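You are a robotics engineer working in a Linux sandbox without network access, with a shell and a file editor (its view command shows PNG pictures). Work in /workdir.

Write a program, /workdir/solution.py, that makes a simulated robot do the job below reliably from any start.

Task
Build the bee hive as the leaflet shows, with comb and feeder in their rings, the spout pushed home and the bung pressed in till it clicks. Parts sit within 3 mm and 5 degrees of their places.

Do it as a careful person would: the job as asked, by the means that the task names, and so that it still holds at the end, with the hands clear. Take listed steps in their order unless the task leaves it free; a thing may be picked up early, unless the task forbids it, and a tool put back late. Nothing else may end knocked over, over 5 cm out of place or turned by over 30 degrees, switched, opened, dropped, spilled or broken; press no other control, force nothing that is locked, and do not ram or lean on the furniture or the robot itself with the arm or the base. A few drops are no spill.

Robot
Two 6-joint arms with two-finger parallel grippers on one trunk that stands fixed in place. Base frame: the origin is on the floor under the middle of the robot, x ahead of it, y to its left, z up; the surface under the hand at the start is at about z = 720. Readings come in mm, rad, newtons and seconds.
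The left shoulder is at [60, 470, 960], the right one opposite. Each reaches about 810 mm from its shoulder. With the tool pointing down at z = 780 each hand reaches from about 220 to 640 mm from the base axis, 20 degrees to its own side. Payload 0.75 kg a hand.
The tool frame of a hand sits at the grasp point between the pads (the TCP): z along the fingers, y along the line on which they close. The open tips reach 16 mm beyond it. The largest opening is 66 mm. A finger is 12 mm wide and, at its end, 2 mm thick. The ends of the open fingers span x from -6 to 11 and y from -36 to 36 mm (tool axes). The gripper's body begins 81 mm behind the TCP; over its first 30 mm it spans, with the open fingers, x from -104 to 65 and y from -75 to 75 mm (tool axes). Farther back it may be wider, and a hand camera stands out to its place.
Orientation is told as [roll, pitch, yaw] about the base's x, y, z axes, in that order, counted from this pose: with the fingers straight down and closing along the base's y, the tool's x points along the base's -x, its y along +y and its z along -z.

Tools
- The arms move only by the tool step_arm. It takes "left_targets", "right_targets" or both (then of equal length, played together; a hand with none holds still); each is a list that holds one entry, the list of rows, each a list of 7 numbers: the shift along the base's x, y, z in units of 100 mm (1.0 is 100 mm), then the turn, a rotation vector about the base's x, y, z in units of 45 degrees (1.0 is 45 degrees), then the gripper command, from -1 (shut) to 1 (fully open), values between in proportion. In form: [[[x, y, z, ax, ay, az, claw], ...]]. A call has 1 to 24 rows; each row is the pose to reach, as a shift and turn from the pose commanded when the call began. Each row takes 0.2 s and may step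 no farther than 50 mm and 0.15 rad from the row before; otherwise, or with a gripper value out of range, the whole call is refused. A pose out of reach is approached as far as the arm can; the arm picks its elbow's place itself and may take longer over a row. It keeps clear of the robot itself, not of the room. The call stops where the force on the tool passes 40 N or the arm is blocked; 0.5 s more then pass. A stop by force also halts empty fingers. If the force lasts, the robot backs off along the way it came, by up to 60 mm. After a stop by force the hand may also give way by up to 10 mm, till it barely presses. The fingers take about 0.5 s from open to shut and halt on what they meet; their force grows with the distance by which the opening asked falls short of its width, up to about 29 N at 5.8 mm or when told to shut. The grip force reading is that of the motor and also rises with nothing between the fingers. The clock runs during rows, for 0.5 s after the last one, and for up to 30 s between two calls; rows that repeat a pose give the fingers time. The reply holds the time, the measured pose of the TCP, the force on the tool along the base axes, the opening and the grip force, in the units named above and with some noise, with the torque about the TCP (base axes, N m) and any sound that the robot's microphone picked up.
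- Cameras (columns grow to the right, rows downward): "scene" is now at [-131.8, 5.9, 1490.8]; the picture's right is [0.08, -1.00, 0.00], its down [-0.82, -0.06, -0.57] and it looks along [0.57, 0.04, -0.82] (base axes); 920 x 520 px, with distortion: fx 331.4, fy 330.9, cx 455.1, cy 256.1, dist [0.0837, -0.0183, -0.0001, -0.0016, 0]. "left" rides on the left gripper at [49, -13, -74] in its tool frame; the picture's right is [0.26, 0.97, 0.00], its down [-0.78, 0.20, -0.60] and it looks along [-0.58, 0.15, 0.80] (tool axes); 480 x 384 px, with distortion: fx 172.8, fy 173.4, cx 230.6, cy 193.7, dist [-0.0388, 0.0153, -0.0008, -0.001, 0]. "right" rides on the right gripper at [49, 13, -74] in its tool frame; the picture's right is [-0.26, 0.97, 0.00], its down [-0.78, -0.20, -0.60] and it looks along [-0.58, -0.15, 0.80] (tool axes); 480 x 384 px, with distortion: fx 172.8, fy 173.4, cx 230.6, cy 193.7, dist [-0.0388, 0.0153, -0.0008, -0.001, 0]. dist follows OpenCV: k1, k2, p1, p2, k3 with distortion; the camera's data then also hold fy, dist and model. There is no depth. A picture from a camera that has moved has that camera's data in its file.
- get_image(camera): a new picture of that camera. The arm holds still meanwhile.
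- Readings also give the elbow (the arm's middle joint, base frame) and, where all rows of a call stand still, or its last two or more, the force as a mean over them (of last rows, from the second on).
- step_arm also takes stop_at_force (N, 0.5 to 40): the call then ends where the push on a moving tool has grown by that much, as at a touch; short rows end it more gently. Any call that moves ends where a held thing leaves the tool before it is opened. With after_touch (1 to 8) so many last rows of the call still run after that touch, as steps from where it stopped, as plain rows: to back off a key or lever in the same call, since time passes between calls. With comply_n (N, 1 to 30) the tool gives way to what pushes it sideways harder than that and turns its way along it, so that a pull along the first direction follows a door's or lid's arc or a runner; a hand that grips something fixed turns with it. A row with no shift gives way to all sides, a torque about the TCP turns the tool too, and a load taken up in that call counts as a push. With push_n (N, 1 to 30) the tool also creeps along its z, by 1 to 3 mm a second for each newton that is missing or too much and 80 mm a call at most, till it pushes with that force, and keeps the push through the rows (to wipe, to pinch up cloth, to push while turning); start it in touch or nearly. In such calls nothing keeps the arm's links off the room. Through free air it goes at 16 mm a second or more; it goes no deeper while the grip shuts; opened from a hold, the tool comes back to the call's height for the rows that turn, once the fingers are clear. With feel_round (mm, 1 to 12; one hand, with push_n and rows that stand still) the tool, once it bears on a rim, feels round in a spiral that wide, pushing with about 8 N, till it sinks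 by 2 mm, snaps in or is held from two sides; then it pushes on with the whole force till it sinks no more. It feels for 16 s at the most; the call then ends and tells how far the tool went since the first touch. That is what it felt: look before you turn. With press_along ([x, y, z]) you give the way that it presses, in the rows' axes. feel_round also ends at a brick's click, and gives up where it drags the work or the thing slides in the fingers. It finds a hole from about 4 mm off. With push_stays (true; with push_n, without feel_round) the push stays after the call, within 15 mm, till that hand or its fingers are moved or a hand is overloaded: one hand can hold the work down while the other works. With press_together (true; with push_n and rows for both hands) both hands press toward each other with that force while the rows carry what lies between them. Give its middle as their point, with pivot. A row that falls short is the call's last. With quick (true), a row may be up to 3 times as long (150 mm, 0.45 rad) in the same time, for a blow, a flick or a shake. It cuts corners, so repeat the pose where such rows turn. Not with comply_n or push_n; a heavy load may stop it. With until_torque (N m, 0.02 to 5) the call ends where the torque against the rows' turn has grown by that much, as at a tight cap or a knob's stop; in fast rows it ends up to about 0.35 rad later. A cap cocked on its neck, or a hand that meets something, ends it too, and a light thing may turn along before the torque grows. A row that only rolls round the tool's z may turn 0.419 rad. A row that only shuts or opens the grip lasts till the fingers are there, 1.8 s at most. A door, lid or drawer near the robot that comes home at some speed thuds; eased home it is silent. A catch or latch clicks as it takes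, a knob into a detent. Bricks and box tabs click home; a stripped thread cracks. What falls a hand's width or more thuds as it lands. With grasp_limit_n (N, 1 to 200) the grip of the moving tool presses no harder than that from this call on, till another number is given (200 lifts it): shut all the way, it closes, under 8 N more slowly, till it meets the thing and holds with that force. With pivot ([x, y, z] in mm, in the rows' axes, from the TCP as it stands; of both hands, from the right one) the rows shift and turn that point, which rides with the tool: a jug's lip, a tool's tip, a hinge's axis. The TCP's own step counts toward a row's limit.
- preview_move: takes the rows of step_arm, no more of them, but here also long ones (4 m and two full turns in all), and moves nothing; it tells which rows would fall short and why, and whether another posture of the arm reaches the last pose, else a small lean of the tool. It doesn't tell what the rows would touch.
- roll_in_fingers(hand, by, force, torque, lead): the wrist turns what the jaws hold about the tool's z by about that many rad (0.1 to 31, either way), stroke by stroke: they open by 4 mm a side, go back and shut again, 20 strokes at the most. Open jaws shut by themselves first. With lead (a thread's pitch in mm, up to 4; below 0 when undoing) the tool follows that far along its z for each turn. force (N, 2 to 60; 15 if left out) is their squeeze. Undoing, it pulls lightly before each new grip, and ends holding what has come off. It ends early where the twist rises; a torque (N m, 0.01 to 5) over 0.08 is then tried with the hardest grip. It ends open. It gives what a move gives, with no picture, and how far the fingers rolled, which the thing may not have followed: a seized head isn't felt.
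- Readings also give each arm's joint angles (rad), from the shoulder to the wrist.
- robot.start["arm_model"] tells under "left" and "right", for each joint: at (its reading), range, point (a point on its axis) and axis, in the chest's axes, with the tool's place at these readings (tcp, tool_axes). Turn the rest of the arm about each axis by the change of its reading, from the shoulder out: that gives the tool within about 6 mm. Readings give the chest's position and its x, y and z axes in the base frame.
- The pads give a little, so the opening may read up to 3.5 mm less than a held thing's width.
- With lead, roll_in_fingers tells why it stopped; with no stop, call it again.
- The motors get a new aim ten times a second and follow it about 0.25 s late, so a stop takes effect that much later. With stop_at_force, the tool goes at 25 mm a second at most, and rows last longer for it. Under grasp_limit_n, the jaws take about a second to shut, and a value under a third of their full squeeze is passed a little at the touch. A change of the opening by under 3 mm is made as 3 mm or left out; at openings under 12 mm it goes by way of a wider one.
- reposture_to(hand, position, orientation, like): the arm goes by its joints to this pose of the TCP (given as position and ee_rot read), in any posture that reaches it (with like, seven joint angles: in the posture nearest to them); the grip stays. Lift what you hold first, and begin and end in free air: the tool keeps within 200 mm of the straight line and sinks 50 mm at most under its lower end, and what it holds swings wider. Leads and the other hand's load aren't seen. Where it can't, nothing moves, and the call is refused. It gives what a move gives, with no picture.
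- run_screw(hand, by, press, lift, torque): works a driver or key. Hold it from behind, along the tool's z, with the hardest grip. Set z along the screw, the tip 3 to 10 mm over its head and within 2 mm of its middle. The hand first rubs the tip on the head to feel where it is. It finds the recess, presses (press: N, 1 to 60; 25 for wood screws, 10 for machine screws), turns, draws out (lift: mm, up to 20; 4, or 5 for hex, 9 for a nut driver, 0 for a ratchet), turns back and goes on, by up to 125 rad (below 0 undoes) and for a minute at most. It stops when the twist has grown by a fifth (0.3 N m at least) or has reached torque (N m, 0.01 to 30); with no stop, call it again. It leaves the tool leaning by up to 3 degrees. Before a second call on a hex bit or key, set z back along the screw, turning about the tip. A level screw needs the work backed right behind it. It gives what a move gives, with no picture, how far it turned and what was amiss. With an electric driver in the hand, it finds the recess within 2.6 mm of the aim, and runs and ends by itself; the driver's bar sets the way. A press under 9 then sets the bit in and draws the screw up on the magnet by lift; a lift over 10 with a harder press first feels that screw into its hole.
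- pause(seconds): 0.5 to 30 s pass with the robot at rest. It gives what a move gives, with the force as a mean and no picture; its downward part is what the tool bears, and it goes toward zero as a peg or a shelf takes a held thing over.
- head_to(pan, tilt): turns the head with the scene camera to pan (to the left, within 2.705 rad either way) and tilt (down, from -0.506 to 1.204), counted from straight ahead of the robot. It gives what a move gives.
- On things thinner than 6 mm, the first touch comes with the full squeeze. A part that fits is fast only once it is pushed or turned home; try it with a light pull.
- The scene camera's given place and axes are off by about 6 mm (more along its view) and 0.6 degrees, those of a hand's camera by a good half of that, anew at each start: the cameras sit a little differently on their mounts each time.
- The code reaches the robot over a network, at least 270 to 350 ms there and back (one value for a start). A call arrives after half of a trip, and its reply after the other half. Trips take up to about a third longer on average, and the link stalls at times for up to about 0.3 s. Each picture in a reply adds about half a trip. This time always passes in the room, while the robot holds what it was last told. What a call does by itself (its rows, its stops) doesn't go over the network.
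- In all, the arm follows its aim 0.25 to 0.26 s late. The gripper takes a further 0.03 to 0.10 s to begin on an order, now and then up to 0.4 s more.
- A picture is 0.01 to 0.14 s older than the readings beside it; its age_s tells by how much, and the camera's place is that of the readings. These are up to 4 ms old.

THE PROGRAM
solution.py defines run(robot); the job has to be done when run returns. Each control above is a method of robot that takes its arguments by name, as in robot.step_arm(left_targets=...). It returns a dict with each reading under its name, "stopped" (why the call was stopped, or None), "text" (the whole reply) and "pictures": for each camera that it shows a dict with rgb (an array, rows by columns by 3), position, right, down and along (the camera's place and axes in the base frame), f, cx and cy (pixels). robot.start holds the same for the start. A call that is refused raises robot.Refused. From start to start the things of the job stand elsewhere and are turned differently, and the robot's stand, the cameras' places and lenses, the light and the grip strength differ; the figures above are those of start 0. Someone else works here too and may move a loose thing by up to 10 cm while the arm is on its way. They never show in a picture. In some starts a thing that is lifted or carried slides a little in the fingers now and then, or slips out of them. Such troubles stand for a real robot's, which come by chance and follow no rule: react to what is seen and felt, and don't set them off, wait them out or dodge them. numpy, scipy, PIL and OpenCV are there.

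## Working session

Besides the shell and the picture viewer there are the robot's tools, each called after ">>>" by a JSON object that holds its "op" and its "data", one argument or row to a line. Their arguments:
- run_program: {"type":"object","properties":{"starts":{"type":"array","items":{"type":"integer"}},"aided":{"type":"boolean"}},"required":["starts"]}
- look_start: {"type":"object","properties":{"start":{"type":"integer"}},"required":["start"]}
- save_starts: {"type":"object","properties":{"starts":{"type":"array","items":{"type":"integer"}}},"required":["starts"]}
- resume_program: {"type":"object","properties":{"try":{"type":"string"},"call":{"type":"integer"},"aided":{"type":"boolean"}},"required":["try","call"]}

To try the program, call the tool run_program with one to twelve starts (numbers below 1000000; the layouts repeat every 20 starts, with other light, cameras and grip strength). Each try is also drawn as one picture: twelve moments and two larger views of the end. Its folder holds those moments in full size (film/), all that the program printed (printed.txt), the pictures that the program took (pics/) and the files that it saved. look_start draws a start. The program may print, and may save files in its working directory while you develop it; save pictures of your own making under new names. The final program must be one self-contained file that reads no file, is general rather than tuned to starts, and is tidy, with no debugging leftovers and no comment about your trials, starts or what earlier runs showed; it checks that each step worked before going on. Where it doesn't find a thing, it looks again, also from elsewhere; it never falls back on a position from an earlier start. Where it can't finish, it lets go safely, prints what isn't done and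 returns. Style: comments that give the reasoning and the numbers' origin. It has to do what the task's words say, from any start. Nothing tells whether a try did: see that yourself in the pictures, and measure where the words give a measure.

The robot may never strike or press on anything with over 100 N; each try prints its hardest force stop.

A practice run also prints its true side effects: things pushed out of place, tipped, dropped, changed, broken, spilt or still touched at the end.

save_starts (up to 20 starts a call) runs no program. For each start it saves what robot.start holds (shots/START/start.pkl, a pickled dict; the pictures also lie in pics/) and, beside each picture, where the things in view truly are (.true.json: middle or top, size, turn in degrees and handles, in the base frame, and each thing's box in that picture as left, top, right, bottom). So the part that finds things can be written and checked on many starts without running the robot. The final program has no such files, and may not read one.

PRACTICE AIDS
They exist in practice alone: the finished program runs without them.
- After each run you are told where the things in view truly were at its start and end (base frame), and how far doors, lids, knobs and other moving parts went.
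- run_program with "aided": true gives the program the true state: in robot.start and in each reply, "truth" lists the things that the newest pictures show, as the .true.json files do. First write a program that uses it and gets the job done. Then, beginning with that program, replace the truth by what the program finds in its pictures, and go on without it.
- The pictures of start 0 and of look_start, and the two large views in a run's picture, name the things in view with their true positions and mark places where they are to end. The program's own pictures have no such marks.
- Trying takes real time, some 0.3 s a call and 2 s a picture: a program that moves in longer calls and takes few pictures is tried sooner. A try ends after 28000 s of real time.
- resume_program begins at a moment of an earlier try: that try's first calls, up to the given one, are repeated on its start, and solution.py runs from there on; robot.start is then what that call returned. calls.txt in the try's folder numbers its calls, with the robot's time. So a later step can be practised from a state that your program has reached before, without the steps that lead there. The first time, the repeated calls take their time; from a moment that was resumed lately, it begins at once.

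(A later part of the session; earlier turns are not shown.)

>>> {"op": "run_program", "data": {
  "starts": [333,353,380,384,396,412,413,414,415,416,417,418],
  "aided": true
}}

```text
start 333: the program ran to its end; ended at 789 s after 364 calls; force stops 0; side effects: none; picture: runs/055_start333/film.png
truly, at the start (base frame, mm): hive floor middle [413.0, -176.0, 738.0], turned 90.0 degrees; wax comb middle [523.0, 247.0, 744.0], turned -92.0 degrees; blue brood frame middle [341.0, 245.0, 763.0], turned -70.0 degrees; entrance spout middle [364.0, 49.0, 739.0], turned -88.0 degrees; green riser frame middle [526.0, 50.0, 756.0], turned -88.0 degrees; yellow honey frame middle [494.0, -349.0, 753.0], turned -84.0 degrees; yellow honey frame middle [351.0, -580.0, 753.0], turned 119.0 degrees; orange feeder middle [389.0, -382.0, 742.0], turned -119.0 degrees; hive lid middle [511.0, -508.0, 744.0], turned -84.0 degrees; cork bung middle [297.0, -143.0, 734.0], turned 76.0 degrees; honey board middle [428.0, -436.0, 735.0], turned -84.0 degrees; brood board middle [449.0, 127.0, 735.0], turned -88.0 degrees; corn mill crank middle [460.0, -829.0, 905.0], turned to -0.0 degrees (shut 0.0, open 360.0)
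truly, at the end (base frame, mm): hive floor middle [346.0, -139.0, 738.0], turned -152.0 degrees; blue brood frame middle [353.0, -153.0, 781.0], turned -152.0 degrees; entrance spout middle [320.0, -92.0, 768.0], turned -152.0 degrees; green riser frame middle [352.0, -152.0, 834.0], turned -152.0 degrees; yellow honey frame middle [352.0, -152.0, 916.0], turned 28.0 degrees; yellow honey frame middle [352.0, -153.0, 876.0], turned -152.0 degrees; hive lid middle [352.0, -152.0, 947.0], turned 28.0 degrees; cork bung middle [352.0, -152.0, 949.0], turned 75.0 degrees; honey board middle [428.0, -436.0, 735.0], turned -84.0 degrees; corn mill crank middle [460.0, -829.0, 905.0], turned to -0.0 degrees (shut 0.0, open 360.0)
truly, parts that move: corn mill crank turns from 0 (shut) to 360 (open) degrees: -0 at the start, -0 to -0 on the way, -0 at the end
The hive is built.
real 1138 s, cpu 90 s, calls 364 | [363]   miss bung [ 0.1  0.1 -0.3] 0.12

start 353: the program ran to its end; ended at 819 s after 377 calls; force stops 0; side effects: none; picture: runs/055_start353/film.png
truly, at the start (base frame, mm): hive floor middle [414.0, -176.0, 738.0], turned 90.0 degrees; wax comb middle [523.0, 247.0, 744.0], turned -92.0 degrees; blue brood frame middle [341.0, 245.0, 763.0], turned -70.0 degrees; entrance spout middle [364.0, 50.0, 739.0], turned -88.0 degrees; green riser frame middle [526.0, 50.0, 756.0], turned -88.0 degrees; yellow honey frame middle [494.0, -348.0, 753.0], turned -84.0 degrees; yellow honey frame middle [351.0, -580.0, 753.0], turned 119.0 degrees; orange feeder middle [389.0, -382.0, 742.0], turned -119.0 degrees; hive lid middle [511.0, -508.0, 744.0], turned -84.0 degrees; cork bung middle [297.0, -143.0, 734.0], turned 76.0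 degrees; brood board middle [449.0, 128.0, 735.0], turned -88.0 degrees; honey board middle [428.0, -436.0, 735.0], turned -84.0 degrees
truly, at the end (base frame, mm): hive floor middle [362.0, -144.0, 738.0], turned -146.0 degrees; blue brood frame middle [371.0, -156.0, 781.0], turned -146.0 degrees; entrance spout middle [332.0, -99.0, 768.0], turned -146.0 degrees; green riser frame middle [370.0, -156.0, 834.0], turned -146.0 degrees; yellow honey frame middle [371.0, -156.0, 916.0], turned 35.0 degrees; yellow honey frame middle [370.0, -156.0, 876.0], turned -146.0 degrees; hive lid middle [371.0, -155.0, 947.0], turned 35.0 degrees; cork bung middle [371.0, -155.0, 949.0], turned 76.0 degrees; honey board middle [428.0, -436.0, 735.0], turned -84.0 degrees; corn mill crank middle [460.0, -829.0, 905.0], turned to -0.0 degrees (shut 0.0, open 360.0)
truly, parts that move: corn mill crank turns from 0 (shut) to 360 (open) degrees: -0 at the start, -0 to -0 on the way, -0 at the end; mailer left inner wall turns from 90 (shut) to 0 (open) degrees: 0 at the start, 0 to 0 on the way, 0 at the end
The hive is built.
real 1160 s, cpu 92 s, calls 377 | [376]   miss bung [ 0.   0.1 -0.3] 0.09

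start 380: the program ran to its end; ended at 1206 s after 440 calls; force stops 0; side effects: none; picture: runs/055_start380/film.png
truly, at the start (base frame, mm): hive floor middle [509.0, 53.0, 738.0], turned 38.0 degrees; wax comb middle [582.0, 379.0, 744.0], turned 74.0 degrees; blue brood frame middle [426.0, 515.0, 762.0], turned 117.0 degrees; entrance spout middle [403.0, 266.0, 739.0], turned -92.0 degrees; green riser frame middle [565.0, 257.0, 756.0], turned -92.0 degrees; yellow honey frame middle [556.0, -146.0, 753.0], turned -89.0 degrees; yellow honey frame middle [401.0, -309.0, 753.0], turned -89.0 degrees; orange feeder middle [348.0, 22.0, 734.0], turned -127.0 degrees; hive lid middle [558.0, -346.0, 744.0], turned -101.0 degrees; cork bung middle [333.0, -184.0, 742.0], turned -111.0 degrees; brood board middle [492.0, 339.0, 735.0], turned -92.0 degrees; honey board middle [483.0, -227.0, 735.0], turned -89.0 degrees
truly, at the end (base frame, mm): hive floor middle [399.0, 69.0, 738.0], turned -142.0 degrees; blue brood frame middle [408.0, 57.0, 781.0], turned -142.0 degrees; entrance spout middle [366.0, 111.0, 767.0], turned -142.0 degrees; green riser frame middle [408.0, 57.0, 834.0], turned -142.0 degrees; yellow honey frame middle [408.0, 57.0, 876.0], turned 38.0 degrees; yellow honey frame middle [407.0, 57.0, 916.0], turned -142.0 degrees; hive lid middle [407.0, 56.0, 947.0], turned 38.0 degrees; cork bung middle [407.0, 56.0, 949.0], turned 167.0 degrees; corn mill crank middle [510.0, -629.0, 905.0], turned to -0.0 degrees (shut 0.0, open 360.0); brood board middle [492.0, 339.0, 735.0], turned -92.0 degrees
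truly, parts that move: corn mill crank turns from 0 (shut) to 360 (open) degrees: -0 at the start, -0 to -0 on the way, -0 at the end
The hive is built.
real 1628 s, cpu 298 s, calls 440 | [439]   miss bung [-0.   0.1 -0.1] 0.73

start 384: the program ran to its end; ended at 1035 s after 435 calls; force stops 0; side effects: none; picture: runs/055_start384/film.png
truly, at the start (base frame, mm): hive floor middle [413.0, -52.0, 738.0], turned 79.0 degrees; wax comb middle [574.0, 292.0, 744.0], turned -175.0 degrees; blue brood frame middle [395.0, 329.0, 763.0], turned 23.0 degrees; entrance spout middle [357.0, 177.0, 739.0], turned -95.0 degrees; green riser frame middle [477.0, 137.0, 756.0], turned -94.0 degrees; yellow honey frame middle [514.0, -255.0, 753.0], turned -173.0 degrees; yellow honey frame middle [356.0, -454.0, 753.0], turned -90.0 degrees; orange feeder middle [370.0, -172.0, 734.0], turned -176.0 degrees; hive lid middle [514.0, -455.0, 744.0], turned -90.0 degrees; cork bung middle [279.0, -101.0, 734.0], turned 81.0 degrees; brood board middle [451.0, 244.0, 735.0], turned -95.0 degrees; honey board middle [440.0, -375.0, 735.0], turned -90.0 degrees
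truly, at the end (base frame, mm): hive floor middle [356.0, -55.0, 738.0], turned -145.0 degrees; blue brood frame middle [365.0, -68.0, 781.0], turned -145.0 degrees; entrance spout middle [326.0, -12.0, 768.0], turned -145.0 degrees; green riser frame middle [366.0, -68.0, 834.0], turned -145.0 degrees; yellow honey frame middle [366.0, -68.0, 916.0], turned -145.0 degrees; yellow honey frame middle [365.0, -68.0, 876.0], turned 35.0 degrees; hive lid middle [366.0, -67.0, 947.0], turned 35.0 degrees; cork bung middle [366.0, -67.0, 949.0], turned 132.0 degrees; corn mill crank middle [460.0, -779.0, 905.0], turned to -0.0 degrees (shut 0.0, open 360.0); honey board middle [440.0, -375.0, 735.0], turned -90.0 degrees
truly, parts that move: corn mill crank turns from 0 (shut) to 360 (open) degrees: -0 at the start, -0 to -0 on the way, -0 at the end
Setback: the green frame has slid in the fingers
Setback: the right arm stopped in row 12 (right hand): the held thing left the tool; the commanded pose is now the measured one
The hive is built.
real 1441 s, cpu 177 s, calls 435 | [434]   miss bung [ 0.1  0.  -0.4] 0.25

start 396: the program ran to its end; ended at 856 s after 390 calls; force stops 0; side effects: none; picture: runs/055_start396/film.png
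truly, at the start (base frame, mm): hive floor middle [542.0, 76.0, 738.0], turned -97.0 degrees; wax comb middle [585.0, 377.0, 744.0], turned 110.0 degrees; blue brood frame middle [462.0, 426.0, 763.0], turned 6.0 degrees; entrance spout middle [382.0, 264.0, 739.0], turned -95.0 degrees; green riser frame middle [497.0, 267.0, 756.0], turned 84.0 degrees; yellow honey frame middle [563.0, -100.0, 753.0], turned 157.0 degrees; yellow honey frame middle [390.0, -316.0, 753.0], turned -94.0 degrees; orange feeder middle [415.0, -164.0, 742.0], turned 168.0 degrees; hive lid middle [589.0, -348.0, 742.0], turned -168.0 degrees; cork bung middle [306.0, -128.0, 734.0], turned -55.0 degrees; honey board middle [505.0, -175.0, 735.0], turned -92.0 degrees; brood board middle [475.0, 331.0, 735.0], turned -95.0 degrees
truly, at the end (base frame, mm): hive floor middle [407.0, 89.0, 738.0], turned -133.0 degrees; blue brood frame middle [418.0, 79.0, 781.0], turned -133.0 degrees; entrance spout middle [368.0, 126.0, 768.0], turned -133.0 degrees; green riser frame middle [418.0, 80.0, 834.0], turned 47.0 degrees; yellow honey frame middle [418.0, 80.0, 876.0], turned -133.0 degrees; yellow honey frame middle [419.0, 80.0, 916.0], turned -133.0 degrees; hive lid middle [419.0, 80.0, 947.0], turned 47.0 degrees; cork bung middle [419.0, 80.0, 949.0], turned -16.0 degrees; corn mill crank middle [510.0, -629.0, 905.0], turned to -0.0 degrees (shut 0.0, open 360.0); brood board middle [475.0, 331.0, 735.0], turned -95.0 degrees
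truly, parts that move: corn mill crank turns from 0 (shut) to 360 (open) degrees: -0 at the start, -0 to -0 on the way, -0 at the end
Setback: no clear way for the right arm
The hive is built.
real 1236 s, cpu 94 s, calls 390 | [389]   miss bung [-0.1 -0.1 -0.3] 0.26

start 412: the program ran to its end; ended at 974 s after 433 calls; force stops 0; side effects: none; picture: runs/055_start412/film.png
truly, at the start (base frame, mm): hive floor middle [553.0, -52.0, 738.0], turned -80.0 degrees; wax comb middle [628.0, 258.0, 744.0], turned 99.0 degrees; blue brood frame middle [412.0, 363.0, 762.0], turned 93.0 degrees; entrance spout middle [425.0, 120.0, 739.0], turned -91.0 degrees; green riser frame middle [587.0, 113.0, 756.0], turned -91.0 degrees; yellow honey frame middle [402.0, -293.0, 753.0], turned 161.0 degrees; yellow honey frame middle [398.0, -559.0, 753.0], turned 87.0 degrees; orange feeder middle [366.0, -121.0, 734.0], turned 28.0 degrees; hive lid middle [563.0, -482.0, 744.0], turned -90.0 degrees; cork bung middle [565.0, -191.0, 734.0], turned -162.0 degrees; honey board middle [487.0, -403.0, 735.0], turned -90.0 degrees; brood board middle [513.0, 194.0, 735.0], turned -91.0 degrees; corn mill crank middle [510.0, -779.0, 905.0], turned to -0.0 degrees (shut 0.0, open 360.0)
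truly, at the end (base frame, mm): hive floor middle [407.0, -90.0, 738.0], turned -147.0 degrees; blue brood frame middle [416.0, -103.0, 781.0], turned -147.0 degrees; entrance spout middle [378.0, -45.0, 768.0], turned -147.0 degrees; green riser frame middle [416.0, -103.0, 834.0], turned -147.0 degrees; yellow honey frame middle [416.0, -103.0, 876.0], turned -147.0 degrees; yellow honey frame middle [415.0, -102.0, 916.0], turned -147.0 degrees; hive lid middle [415.0, -102.0, 947.0], turned -147.0 degrees; cork bung middle [415.0, -102.0, 949.0], turned -176.0 degrees; corn mill crank middle [510.0, -779.0, 905.0], turned to -0.0 degrees (shut 0.0, open 360.0); honey board middle [487.0, -403.0, 735.0], turned -90.0 degrees
truly, parts that move: corn mill crank turns from 0 (shut) to 360 (open) degrees: -0 at the start, -0 to -0 on the way, -0 at the end
Setback: the right arm stopped in row 5 (right hand): the held thing left the tool; the commanded pose is now the measured one
Setback: the right arm stopped in row 8 (right hand): the held thing left the tool; the commanded pose is now the measured one
The hive is built.
real 1312 s, cpu 133 s, calls 433 | [432]   miss bung [ 0.   0.  -0.4] 0.07

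start 413: the program ran to its end; ended at 1259 s after 551 calls; force stops 0; side effects: none; picture: runs/055_start413/film.png
truly, at the start (base frame, mm): hive floor middle [414.0, -176.0, 738.0], turned 90.0 degrees; wax comb middle [523.0, 247.0, 744.0], turned -92.0 degrees; blue brood frame middle [341.0, 245.0, 763.0], turned -70.0 degrees; entrance spout middle [364.0, 50.0, 739.0], turned -88.0 degrees; green riser frame middle [526.0, 50.0, 756.0], turned -88.0 degrees; yellow honey frame middle [494.0, -348.0, 753.0], turned -84.0 degrees; yellow honey frame middle [351.0, -580.0, 753.0], turned 119.0 degrees; orange feeder middle [389.0, -382.0, 742.0], turned -119.0 degrees; hive lid middle [511.0, -508.0, 744.0], turned -84.0 degrees; cork bung middle [297.0, -143.0, 734.0], turned 76.0 degrees; brood board middle [449.0, 128.0, 735.0], turned -88.0 degrees; honey board middle [428.0, -436.0, 735.0], turned -84.0 degrees
truly, at the end (base frame, mm): hive floor middle [270.0, -206.0, 738.0], turned -133.0 degrees; blue brood frame middle [281.0, -217.0, 781.0], turned -133.0 degrees; entrance spout middle [231.0, -170.0, 768.0], turned -133.0 degrees; green riser frame middle [281.0, -217.0, 834.0], turned -133.0 degrees; yellow honey frame middle [282.0, -216.0, 916.0], turned -133.0 degrees; yellow honey frame middle [282.0, -216.0, 876.0], turned -133.0 degrees; hive lid middle [281.0, -215.0, 947.0], turned 47.0 degrees; cork bung middle [281.0, -215.0, 949.0], turned 148.0 degrees; honey board middle [428.0, -436.0, 735.0], turned -84.0 degrees; corn mill crank middle [460.0, -829.0, 905.0], turned to -0.0 degrees (shut 0.0, open 360.0)
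truly, parts that move: corn mill crank turns from 0 (shut) to 360 (open) degrees: -0 at the start, -0 to -0 on the way, -0 at the end; mailer left inner wall turns from 90 (shut) to 0 (open) degrees: 0 at the start, 0 to 0 on the way, 0 at the end
Setback: the left arm stopped in row 12 (left hand): the held thing left the tool; the commanded pose is now the measured one
Setback: the left arm stopped in row 7 (left hand): the held thing left the tool; the commanded pose is now the measured one
Setback: the left arm cannot go straight there
Setback: the right arm stopped in row 7 (right hand): the held thing left the tool; the commanded pose is now the measured one
Setback: the right arm stopped in row 6 (right hand): the held thing left the tool; the commanded pose is now the measured one
Setback: the right arm stopped in row 11 (right hand): the held thing left the tool; the commanded pose is now the measured one
Setback: the right arm stopped in row 10 (right hand): the held thing left the tool; the commanded pose is now the measured one
The hive is built.
real 1686 s, cpu 139 s, calls 551 | [550]   miss bung [ 0.   0.2 -0.2] 0.32

start 414: the program ran to its end; ended at 967 s after 426 calls; force stops 0; side effects: none; picture: runs/055_start414/film.png
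truly, at the start (base frame, mm): hive floor middle [511.0, 11.0, 738.0], turned 142.0 degrees; wax comb middle [615.0, 410.0, 744.0], turned -91.0 degrees; blue brood frame middle [491.0, 430.0, 763.0], turned 74.0 degrees; entrance spout middle [450.0, 258.0, 739.0], turned -91.0 degrees; green riser frame middle [605.0, 220.0, 756.0], turned 85.0 degrees; yellow honey frame middle [492.0, -217.0, 753.0], turned -36.0 degrees; yellow honey frame middle [431.0, -408.0, 753.0], turned -139.0 degrees; orange feeder middle [373.0, 30.0, 734.0], turned 90.0 degrees; hive lid middle [625.0, -426.0, 743.0], turned 11.0 degrees; cork bung middle [374.0, 86.0, 734.0], turned 54.0 degrees; honey board middle [545.0, -265.0, 735.0], turned -90.0 degrees; brood board middle [539.0, 332.0, 735.0], turned -91.0 degrees
truly, at the end (base frame, mm): hive floor middle [451.0, 47.0, 738.0], turned -146.0 degrees; blue brood frame middle [460.0, 34.0, 781.0], turned -146.0 degrees; entrance spout middle [421.0, 91.0, 768.0], turned -146.0 degrees; green riser frame middle [459.0, 35.0, 834.0], turned 34.0 degrees; yellow honey frame middle [460.0, 36.0, 916.0], turned 34.0 degrees; yellow honey frame middle [459.0, 35.0, 876.0], turned 34.0 degrees; hive lid middle [459.0, 36.0, 947.0], turned 34.0 degrees; cork bung middle [459.0, 36.0, 949.0], turned 96.0 degrees; corn mill crank middle [560.0, -679.0, 905.0], turned to -0.0 degrees (shut 0.0, open 360.0)
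truly, parts that move: corn mill crank turns from 0 (shut) to 360 (open) degrees: -0 at the start, -0 to -0 on the way, -0 at the end; mailer left inner wall turns from 90 (shut) to 0 (open) degrees: 0 at the start, 0 to 0 on the way, 0 at the end
Setback: the second yellow frame is not where it was
The hive is built.
real 1357 s, cpu 107 s, calls 426 | [425]   miss bung [ 0.   0.1 -0.4] 0.06

start 415: the program ran to its end; ended at 916 s after 429 calls; force stops 0; side effects: none; picture: runs/055_start415/film.png
truly, at the start (base frame, mm): hive floor middle [487.0, -39.0, 738.0], turned 60.0 degrees; wax comb middle [596.0, 345.0, 744.0], turned 102.0 degrees; blue brood frame middle [377.0, 354.0, 763.0], turned 82.0 degrees; entrance spout middle [413.0, 171.0, 739.0], turned -95.0 degrees; green riser frame middle [534.0, 182.0, 756.0], turned -71.0 degrees; yellow honey frame middle [569.0, -243.0, 753.0], turned -91.0 degrees; yellow honey frame middle [370.0, -353.0, 753.0], turned -20.0 degrees; orange feeder middle [368.0, -225.0, 742.0], turned 84.0 degrees; hive lid middle [566.0, -403.0, 744.0], turned -91.0 degrees; cork bung middle [343.0, -134.0, 734.0], turned -167.0 degrees; brood board middle [505.0, 239.0, 735.0], turned -95.0 degrees; honey board middle [493.0, -322.0, 735.0], turned -91.0 degrees
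truly, at the end (base frame, mm): hive floor middle [419.0, -39.0, 738.0], turned -145.0 degrees; blue brood frame middle [428.0, -52.0, 781.0], turned -145.0 degrees; entrance spout middle [389.0, 4.0, 768.0], turned -145.0 degrees; green riser frame middle [427.0, -52.0, 834.0], turned -145.0 degrees; yellow honey frame middle [427.0, -53.0, 876.0], turned -145.0 degrees; yellow honey frame middle [427.0, -53.0, 916.0], turned -145.0 degrees; hive lid middle [427.0, -54.0, 947.0], turned 35.0 degrees; cork bung middle [427.0, -54.0, 949.0], turned -167.0 degrees; corn mill crank middle [510.0, -729.0, 905.0], turned to -0.0 degrees (shut 0.0, open 360.0); honey board middle [493.0, -322.0, 735.0], turned -91.0 degrees
truly, parts that move: corn mill crank turns from 0 (shut) to 360 (open) degrees: -0 at the start, -0 to -0 on the way, -0 at the end
Setback: the second yellow frame slips from the fingers
The hive is built.
real 1276 s, cpu 96 s, calls 429 | [428]   miss bung [ 0.1 -0.  -0.3] 0.13

start 416: the program ran to its end; ended at 1001 s after 325 calls; force stops 1, the hardest at 47 N; side effects: none; picture: runs/055_start416/film.png
truly, at the start (base frame, mm): hive floor middle [542.0, 76.0, 738.0], turned -97.0 degrees; wax comb middle [585.0, 377.0, 744.0], turned 110.0 degrees; blue brood frame middle [463.0, 426.0, 763.0], turned 6.0 degrees; entrance spout middle [382.0, 264.0, 739.0], turned -95.0 degrees; green riser frame middle [497.0, 267.0, 756.0], turned 84.0 degrees; yellow honey frame middle [563.0, -100.0, 753.0], turned 157.0 degrees; yellow honey frame middle [390.0, -316.0, 753.0], turned -94.0 degrees; orange feeder middle [415.0, -164.0, 742.0], turned 168.0 degrees; hive lid middle [589.0, -348.0, 742.0], turned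 -168.0 degrees; cork bung middle [306.0, -128.0, 734.0], turned -55.0 degrees; honey board middle [505.0, -175.0, 735.0], turned -92.0 degrees; brood board middle [475.0, 331.0, 735.0], turned -95.0 degrees
truly, at the end (base frame, mm): hive floor middle [405.0, 89.0, 738.0], turned -139.0 degrees; wax comb middle [415.0, 77.0, 762.0], turned 91.0 degrees; blue brood frame middle [469.0, 430.0, 763.0], turned -179.0 degrees; entrance spout middle [468.0, 498.0, 750.0], turned -179.0 degrees; green riser frame middle [556.0, 196.0, 758.0], turned -136.0 degrees; yellow honey frame middle [563.0, -100.0, 753.0], turned 157.0 degrees; yellow honey frame middle [390.0, -316.0, 753.0], turned -94.0 degrees; orange feeder middle [415.0, -164.0, 742.0], turned 168.0 degrees; hive lid middle [589.0, -348.0, 742.0], turned -168.0 degrees; cork bung middle [306.0, -128.0, 734.0], turned -55.0 degrees; corn mill crank middle [510.0, -629.0, 905.0], turned to -0.0 degrees (shut 0.0, open 360.0); brood board middle [480.0, 327.0, 735.0], turned -94.0 degrees
truly, parts that move: corn mill crank turns from 0 (shut) to 360 (open) degrees: -0 at the start, -0 to -0 on the way, -0 at the end
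Setback: the left arm stopped in row 12 (left hand): the held thing left the tool; the commanded pose is now the measured one
Setback: the green frame is not to be seen in its place
Setback: the green frame is not to be seen in its place
Setback: the hive is not where it was
Setback: the left arm stopped in row 3 (left hand): the force on the tool passed its limit at 47 N (the readings are from after the stop); the commanded pose is now the measured one
Setback: the fingers missed the green frame
Not done: the green frame, the first yellow frame, the second yellow frame, the feeder, the lid, the bung
real 1385 s, cpu 350 s, calls 325 | [323] grip left (43.1,) 43.70 0.20

start 417: the program ran to its end; ended at 850 s after 383 calls; force stops 0; side effects: none; picture: runs/055_start417/film.png
truly, at the start (base frame, mm): hive floor middle [507.0, -79.0, 738.0], turned 89.0 degrees; wax comb middle [579.0, 233.0, 744.0], turned -5.0 degrees; blue brood frame middle [472.0, 339.0, 763.0], turned 2.0 degrees; entrance spout middle [387.0, 139.0, 739.0], turned -97.0 degrees; green riser frame middle [494.0, 92.0, 756.0], turned -103.0 degrees; yellow honey frame middle [566.0, -299.0, 753.0], turned -90.0 degrees; yellow honey frame middle [386.0, -448.0, 753.0], turned -38.0 degrees; orange feeder middle [646.0, -158.0, 734.0], turned 102.0 degrees; hive lid middle [567.0, -459.0, 744.0], turned -90.0 degrees; cork bung middle [447.0, -191.0, 734.0], turned 49.0 degrees; honey board middle [491.0, -379.0, 735.0], turned -90.0 degrees; brood board middle [483.0, 204.0, 735.0], turned -97.0 degrees
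truly, at the end (base frame, mm): hive floor middle [394.0, -79.0, 738.0], turned -148.0 degrees; blue brood frame middle [402.0, -92.0, 781.0], turned -148.0 degrees; entrance spout middle [366.0, -34.0, 768.0], turned -148.0 degrees; green riser frame middle [401.0, -92.0, 834.0], turned -148.0 degrees; yellow honey frame middle [401.0, -92.0, 876.0], turned -148.0 degrees; yellow honey frame middle [402.0, -92.0, 916.0], turned 32.0 degrees; hive lid middle [402.0, -91.0, 947.0], turned 32.0 degrees; cork bung middle [402.0, -91.0, 949.0], turned 52.0 degrees; corn mill crank middle [510.0, -779.0, 905.0], turned to -0.0 degrees (shut 0.0, open 360.0); honey board middle [491.0, -379.0, 735.0], turned -90.0 degrees
truly, parts that move: corn mill crank turns from 0 (shut) to 360 (open) degrees: -0 at the start, -0 to -0 on the way, -0 at the end
Setback: the comb is not where it was
The hive is built.
real 1184 s, cpu 105 s, calls 383 | [382]   miss bung [-0.   0.1 -0.5] 0.37

start 418: the program ran to its end; ended at 911 s after 411 calls; force stops 0; side effects: none; picture: runs/055_start418/film.png
truly, at the start (base frame, mm): hive floor middle [420.0, -157.0, 738.0], turned 106.0 degrees; wax comb middle [540.0, 239.0, 744.0], turned 83.0 degrees; blue brood frame middle [408.0, 266.0, 763.0], turned 56.0 degrees; entrance spout middle [341.0, 70.0, 739.0], turned -99.0 degrees; green riser frame middle [475.0, 32.0, 756.0], turned -1.0 degrees; yellow honey frame middle [507.0, -368.0, 753.0], turned -91.0 degrees; yellow honey frame middle [348.0, -591.0, 753.0], turned -164.0 degrees; orange feeder middle [296.0, -336.0, 742.0], turned -108.0 degrees; hive lid middle [504.0, -528.0, 744.0], turned -91.0 degrees; cork bung middle [581.0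, -207.0, 734.0], turned -175.0 degrees; brood board middle [439.0, 130.0, 735.0], turned -99.0 degrees; honey board middle [430.0, -447.0, 735.0], turned -91.0 degrees
truly, at the end (base frame, mm): hive floor middle [343.0, -145.0, 738.0], turned -156.0 degrees; blue brood frame middle [348.0, -159.0, 781.0], turned -156.0 degrees; entrance spout middle [320.0, -96.0, 768.0], turned -156.0 degrees; green riser frame middle [349.0, -158.0, 834.0], turned 24.0 degrees; yellow honey frame middle [349.0, -158.0, 916.0], turned 25.0 degrees; yellow honey frame middle [349.0, -158.0, 876.0], turned -155.0 degrees; hive lid middle [349.0, -157.0, 947.0], turned 25.0 degrees; cork bung middle [349.0, -157.0, 949.0], turned -134.0 degrees; honey board middle [430.0, -447.0, 735.0], turned -91.0 degrees; corn mill crank middle [460.0, -829.0, 905.0], turned to -0.0 degrees (shut 0.0, open 360.0)
truly, parts that move: corn mill crank turns from 0 (shut) to 360 (open) degrees: -0 at the start, -0 to -0 on the way, -0 at the end
Setback: no clear way for the left arm
The hive is built.
real 1198 s, cpu 109 s, calls 411 | [410]   miss bung [-0.2  0.1 -0.4] 0.30
```

```bash
cd /workdir; ls; ls runs 2>/dev/null | tail -20; cd dev; cat n.sh; wc -l ../src/*.py
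```

```text
dev
pics
runs
shots
solution.py
src
src_022
src_024
src_025
src_026
src_027
src_028
src_029
src_030
src_031
src_032
src_033
src_034
src_035
src_036
src_037
src_038
src_039
start0
051_start407
051_start408
051_start409
051_start410
051_start411
052_start408
053_start408
054_start408
055_start333
055_start353
055_start380
055_start384
055_start396
055_start412
055_start413
055_start414
055_start415
055_start416
055_start417
055_start418
#!/bin/bash
# n.sh RUN [a b] [all]: notes without the successful tracks
f=$(ls -d /workdir/runs/$1*)/notes.txt
if [ "$4" = all ]; then grep -v " scene " $f; else grep -v "track scene" $f | grep -v "track.* ok " | grep -v "settle.*True" | grep -v "FAIL met 0.00"; fi | awk -F'[][]' -v a=${2:-0} -v b=${3:-9999} '$2>=a && $2<=b' | sed 's/ r \[0. 0. 0.\] \[0. 0. 0.\]//' | cut -c1-150
   171 ../src/a_geom.py
   257 ../src/b_shapes.py
   206 ../src/c_vision.py
    92 ../src/d_arm.py
   370 ../src/e_world.py
   402 ../src/f_rig.py
  1114 ../src/g_job.py
  2612 total
```

```bash
cd /workdir/dev; ./n.sh 055_start416 0 1000 | head -150
```

```text
[6]   search scene lid [(0.64, [600.0, -333.0, 724.0], 1), (0.64, [600.0, -335.0, 724.0], 1)]
[6]   search scene blue frame [(0.69, [470.0, 441.0, 724.0], 1), (0.69, [470.0, 442.0, 724.0], 1)]
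[6]   search scene green frame [(0.68, [506.0, 279.0, 724.0], 1), (0.66, [507.0, 280.0, 724.0], 1)]
[6]   search scene first yellow frame [(0.62, [402.0, -304.0, 724.0], 1), (0.62, [403.0, -304.0, 724.0], 1)]
[6]   search scene second yellow frame [(0.62, [576.0, -86.0, 724.0], 1), (0.61, [577.0, -88.0, 724.0], 1)]
[6]   search scene floor [(0.65, [560.0, 87.0, 724.0], 1), (0.44, [558.0, 87.0, 724.0], 1)]
[6]   search scene first board [(0.64, [516.0, -160.0, 720.0], 1), (0.64, [480.0, 344.0, 720.0], 1)]
[6]   search scene second board [(0.64, [480.0, 344.0, 720.0], 1), (0.64, [482.0, 345.0, 720.0], 1)]
[6]   search scene comb [(0.35, [595.0, 393.0, 724.0], 1), (0.34, [596.0, 392.0, 724.0], 1)]
[6]   search scene feeder [(0.61, [429.0, -152.0, 724.0], 1), (0.59, [429.0, -153.0, 724.0], 1)]
[6]   search scene bung [(0.47, [315.0, -117.0, 724.0], 1), (0.47, [316.0, -118.0, 724.0], 1)]
[6] === step 0 survey t=10 cpu=12
[34]   search scene comb [(0.35, [590.0, 379.0, 724.0], 1), (0.35, [590.0, 380.0, 724.0], 1)]
[34] === step 1 clear_site t=97 cpu=20
[35]   search scene comb [(0.35, [590.0, 379.0, 724.0], 1), (0.34, [590.0, 380.0, 724.0], 1)]
[35] === step 2 lay_floor t=97 cpu=21
[35]   miss floor [-106.6  101.2    0. ] 41.18
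[35] drag left z [ 0.17  0.3  -0.94] to [410.  78. 720.] -97.02 -138.20
[41]   settle left False [ 0.9  0.9 -2.4]
[43] grip left (0, 200) 60.30 33.00
[45] grip left (66.0,) 66.00 0.00
[48]   miss floor [-4.5  0.4  0.5] 0.27
[50]   search scene comb [(0.35, [591.0, 379.0, 724.0], 1), (0.34, [590.0, 380.0, 724.0], 1)]
[50] === step 3 ('comb',) t=130 cpu=22
[50]   miss comb [168.3 298.6 -16.9] 0.26
[50] plan comb left 0.00 G [ 3. -1. 26.] z [ 0. -0. -1.] goal [586. 378. 728.]
[50] plan comb left 0.00 G [ 3. -1. 26.] z [ 0. -0. -1.] goal [414.  81. 746.]
[56] grip left (0, 200) 46.30 32.80
[66]   to_go comb [1.  1.4 1.7]
[67]   to_go comb [2.1 0.5 0.8]
[68]   miss comb [2.1 0.5 0.9] 0.63
[69] grip left (59.8,) 59.80 0.10
[72]   miss comb [2.2 0.5 0.4] 0.82
[75] === step 4 ('blue frame',) t=185 cpu=29
[77]   miss blue frame [-270.  -223.2  -19.3] 144.24
[77] plan blue frame left 0.00 G [ 3. 54. 50.] z [ 0. -0. -1.] goal [464. 428. 728.]
[77] plan blue frame left 0.10 G [  3. -54.  50.] z [ 0.  0. -1.] goal [414.  81. 747.]
[84] grip left (0, 200) 17.40 33.30
[94]   track right floor FAIL met 0.33 sc 0.04 sh 0.40 chi -1
[95]   to_go blue frame [ 0.6  0.8 10.1]
[96]   to_go blue frame [ 1.3 -2.6  4.8]
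[97]   to_go blue frame [ 1.  -1.3  0.1]
[98]   track right floor FAIL met 0.33 sc 0.05 sh 0.38 chi -1
[98]   miss blue frame [ 0.4 -1.4  0.7] 0.24
[99] grip left (30.9,) 30.40 0.00
[102]   track right floor FAIL met 0.27 sc 0.05 sh 0.38 chi -1
[105]   miss blue frame [-0.9  0.2  0.5] 0.20
[107] === step 5 ('spout',) t=255 cpu=35
[107]   miss spout [-30.3 114.6  93.4] 42.23
[107] plan spout left 0.46 G [18.  0. 27.] z [-0.98  0.   -0.17] goal [404. 262. 740.]
[107] plan spout left 0.46 G [18.  0. 27.] z [-0.98  0.   -0.17] goal [404. 262. 740.]
[113] grip left (0, 10) 20.30 9.70
[115] grip left (33.8,) 33.30 0.20
[116] plan spout left 1.12 G [ 9.  0. 35.] z [-0.98  0.   -0.17] goal [383. 263. 739.]
[116] plan spout left 0.93 G [ 9.  0. 35.] z [-0.98  0.   -0.17] goal [381. 116. 770.]
[123] grip left (0, 200) 20.00 33.20
[127]   track right floor FAIL met 0.30 sc 0.03 sh 0.25 chi -1
[130]   track right floor FAIL met 0.22 sc 0.03 sh 0.24 chi -1
[135]   track right floor FAIL met 0.25 sc 0.03 sh 0.27 chi -1
[135] plan blue frame right 1.12 G [ 6. 72. 37.] z [-0.45 -0.45 -0.77] goal [416.  78. 748.]
[140]   press left 5 [ 1.1 -1.9  0.5] [-3.48, 4.58, -1.67]
[141]   press right 8 [-2.1 -0.7  0.7] [0.52, -7.83, 1.54]
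[142]   press left 13 [ 7.5 -6.4  4.1] [-5.89, 6.82, -4.39]
[143]   press left 5 [ 6.4 -9.   3.3] [-3.03, 6.12, 3.42]
[144]   press right 0 [-0.7  1.9  3. ] [-2.6, -2.19, 0.21]
[145]   press left 0 [ 7.5 -9.4  1.8] [-1.09, -3.43, 6.91]
[150]   track right floor FAIL met 0.33 sc 0.03 sh 0.26 chi -1
[150]   miss spout [-0.1 -0.3 -1. ] 2.78
[152]   track right floor FAIL met 0.26 sc 0.03 sh 0.25 chi -1
[153] grip left (33.5,) 33.00 0.20
[156]   track right floor FAIL met 0.29 sc 0.03 sh 0.26 chi -1
[156]   track right spout FAIL met 0.20 sc 0.12 sh 0.61 chi -1
[156]   to_go spout [-0.9  0.1  2.2]
[156] plan blue frame left 0.18 G [  4. -72.  30.] z [-0.17  0.   -0.98] goal [414.  82. 747.]
[164] grip left (0,) 45.20 32.70
[166] grip left (0,) 45.20 32.90
[167] grip left (57.2,) 57.20 0.00
[169]   miss spout [ 0.1 -0.2  0.7] 1.03
[171] === step 6 ('green frame',) t=396 cpu=45
[171]   miss green frame [185.7  83.6 -79.1] 42.63
[171] plan green frame left 0.01 G [54. -3. 35.] z [-0. -0. -1.] goal [497. 267. 728.]
[171] plan green frame left 0.00 G [54. -3. 35.] z [-0. -0. -1.] goal [412.  82. 808.]
[176] grip left (0, 200) 17.40 33.50
[181] STOPPED stopped in row 12 (left hand): the held thing left the tool; the commanded pose is now the measured one
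[181] SETBACK the left arm stopped in row 12 (left hand): the held thing left the tool; the commanded pose is now the measured one
[182]   to_go green frame [13.2  1.4 34.8]
[183] grip left (30.9,) 30.90 0.10
[187] === step 6 ('green frame',) t=436 cpu=48
[189]   track left green frame FAIL met 0.31 sc 0.44 sh 0.94 chi -1
[189]   search left green frame [(0.21, [388.0, 103.0, 813.0], 1)]
[189]   track left green frame FAIL met 0.28 sc 0.38 sh 0.90 chi -1
[191]   track left floor FAIL met 0.15 sc 0.00 sh 0.14 chi -1
[191]   miss green frame [  0.   -0.5 -44.6] 0.91
[191] plan green frame left 0.35 G [54.  2. 35.] z [ 0.    0.17 -0.98] goal [411.  82. 763.]
[191] plan green frame left 0.09 G [54.  0. 35.] z [ 0.    0.34 -0.94] goal [412.  81. 808.]
[197]   settle left False [ 1.9 -1.5 -0.8]
[201]   settle left False [ 0.  -0.2  0.4]
[202] grip left (0, 200) 17.40 32.70
[206]   track right floor FAIL met 0.15 sc 0.02 sh 0.22 chi -1
[208]   track left blue frame FAIL met 0.32 sc 0.02 sh 0.21 chi -1
[209]   track right blue frame FAIL met 0.12 sc 0.01 sh 0.62 chi -1
[209]   track right floor FAIL met 0.28 sc 0.03 sh 0.31 chi -1
[211]   track right blue frame FAIL met 0.25 sc 0.04 sh 0.45 chi -1
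[211]   track right floor FAIL met 0.37 sc 0.04 sh 0.36 chi -1
[212]   to_go green frame [-0.5 -1.1  6.7]
[213]   to_go green frame [-0.3  0.4 -0.3]
[214]   track right blue frame FAIL met 0.28 sc 0.05 sh 0.44 chi -1
[214]   miss green frame [-1.3 -5.6 -0.5] 0.40
[215] grip left (30.9,) 30.40 0.20
[217]   track left green frame FAIL met 0.16 sc 0.11 sh 0.71 chi -1
[217]   track left green frame FAIL met 0.17 sc 0.14 sh 0.65 chi -1
[217]   track left green frame FAIL met 0.18 sc 0.21 sh 0.61 chi -1
[218]   track right blue frame FAIL met 0.25 sc 0.13 sh 0.42 chi -1
[218]   track right green frame FAIL met 0.19 sc 0.04 sh 0.90 chi -1
[218]   track right green frame FAIL met 0.24 sc 0.09 sh 0.91 chi -1
[218]   track right green frame FAIL met 0.35 sc 0.14 sh 0.92 chi -1
[221]   track right blue frame FAIL met 0.23 sc 0.18 sh 0.44 chi -1
[222]   track right blue frame FAIL met 0.21 sc 0.19 sh 0.44 chi -1
[222]   track right green frame FAIL met 0.16 sc 0.04 sh 1.00 chi -1
[222]   track right green frame FAIL met 0.29 sc 0.16 sh 0.92 chi -1
[222]   track right green frame FAIL met 0.46 sc 0.21 sh 0.85 chi -1
[222] SETBACK the green frame is not to be seen in its place
[224] === step 6 ('green frame',) t=520 cpu=65
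[226]   track left blue frame FAIL met 0.28 sc 0.01 sh 0.15 chi -1
[226]   track left green frame FAIL met 0.25 sc 0.37 sh 0.86 chi -1
[226]   search left green frame [(0.24, [397.0, 124.0, 813.0], 1), (0.22, [382.0, 108.0, 813.0], 1)]
[226]   track left green frame FAIL met 0.22 sc 0.24 sh 0.75 chi -1
[226]   track left green frame FAIL met 0.24 sc 0.40 sh 0.86 chi -1
[226]   track left green frame FAIL met 0.28 sc 0.21 sh 0.76 chi -1
[226]   miss green frame [ -1.7  -9.4 -35.2] 9.61
[226] plan green frame left 0.52 G [-54.   3.  35.] z [ 0.  0. -1.] goal [408.  88. 772.]
[226] plan green frame left 0.58 G [54.  0. 35.] z [ 0.    0.34 -0.94] goal [413.  80. 808.]
[228]   track left blue frame FAIL met 0.30 sc 0.03 sh 0.29 chi -1
[228]   track left floor FAIL met 0.37 sc 0.03 sh 0.28 chi -1
[228]   track left blue frame FAIL met 0.31 sc 0.03 sh 0.30 chi -1
[228]   track left floor FAIL met 0.38 sc 0.03 sh 0.28 chi -1
[232]   settle left False [ 1.3  0.2 -2.3]
[234] grip left (0, 200) 17.40 33.10
[236]   track left green frame FAIL met 0.34 sc 0.13 sh 0.41 chi -1
[236]   track left green frame FAIL met 0.33 sc 0.13 sh 0.41 chi -1
[236]   track left green frame FAIL met 0.25 sc 0.11 sh 0.46 chi -1
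[236]   track left green frame FAIL met 0.20 sc 0.13 sh 0.46 chi -1
[236]   track left green frame FAIL met 0.17 sc 0.04 sh 0.49 chi -1
[236]   track left green frame FAIL met 0.23 sc 0.11 sh 0.47 chi -1
[236]   track left green frame FAIL met 0.16 sc 0.02 sh 0.42 chi -1
[236]   track left green frame FAIL met 0.22 sc 0.04 sh 0.50 chi -1
[238]   track right blue frame FAIL met 0.30 sc 0.06 sh 0.49 chi -1
[240]   track left blue frame FAIL met 0.41 sc 0.02 sh 0.23 chi -1
[241]   track right blue frame FAIL met 0.18 sc 0.05 sh 0.61 chi -1
[243]   track right blue frame FAIL met 0.27 sc 0.03 sh 0.44 chi -1
```

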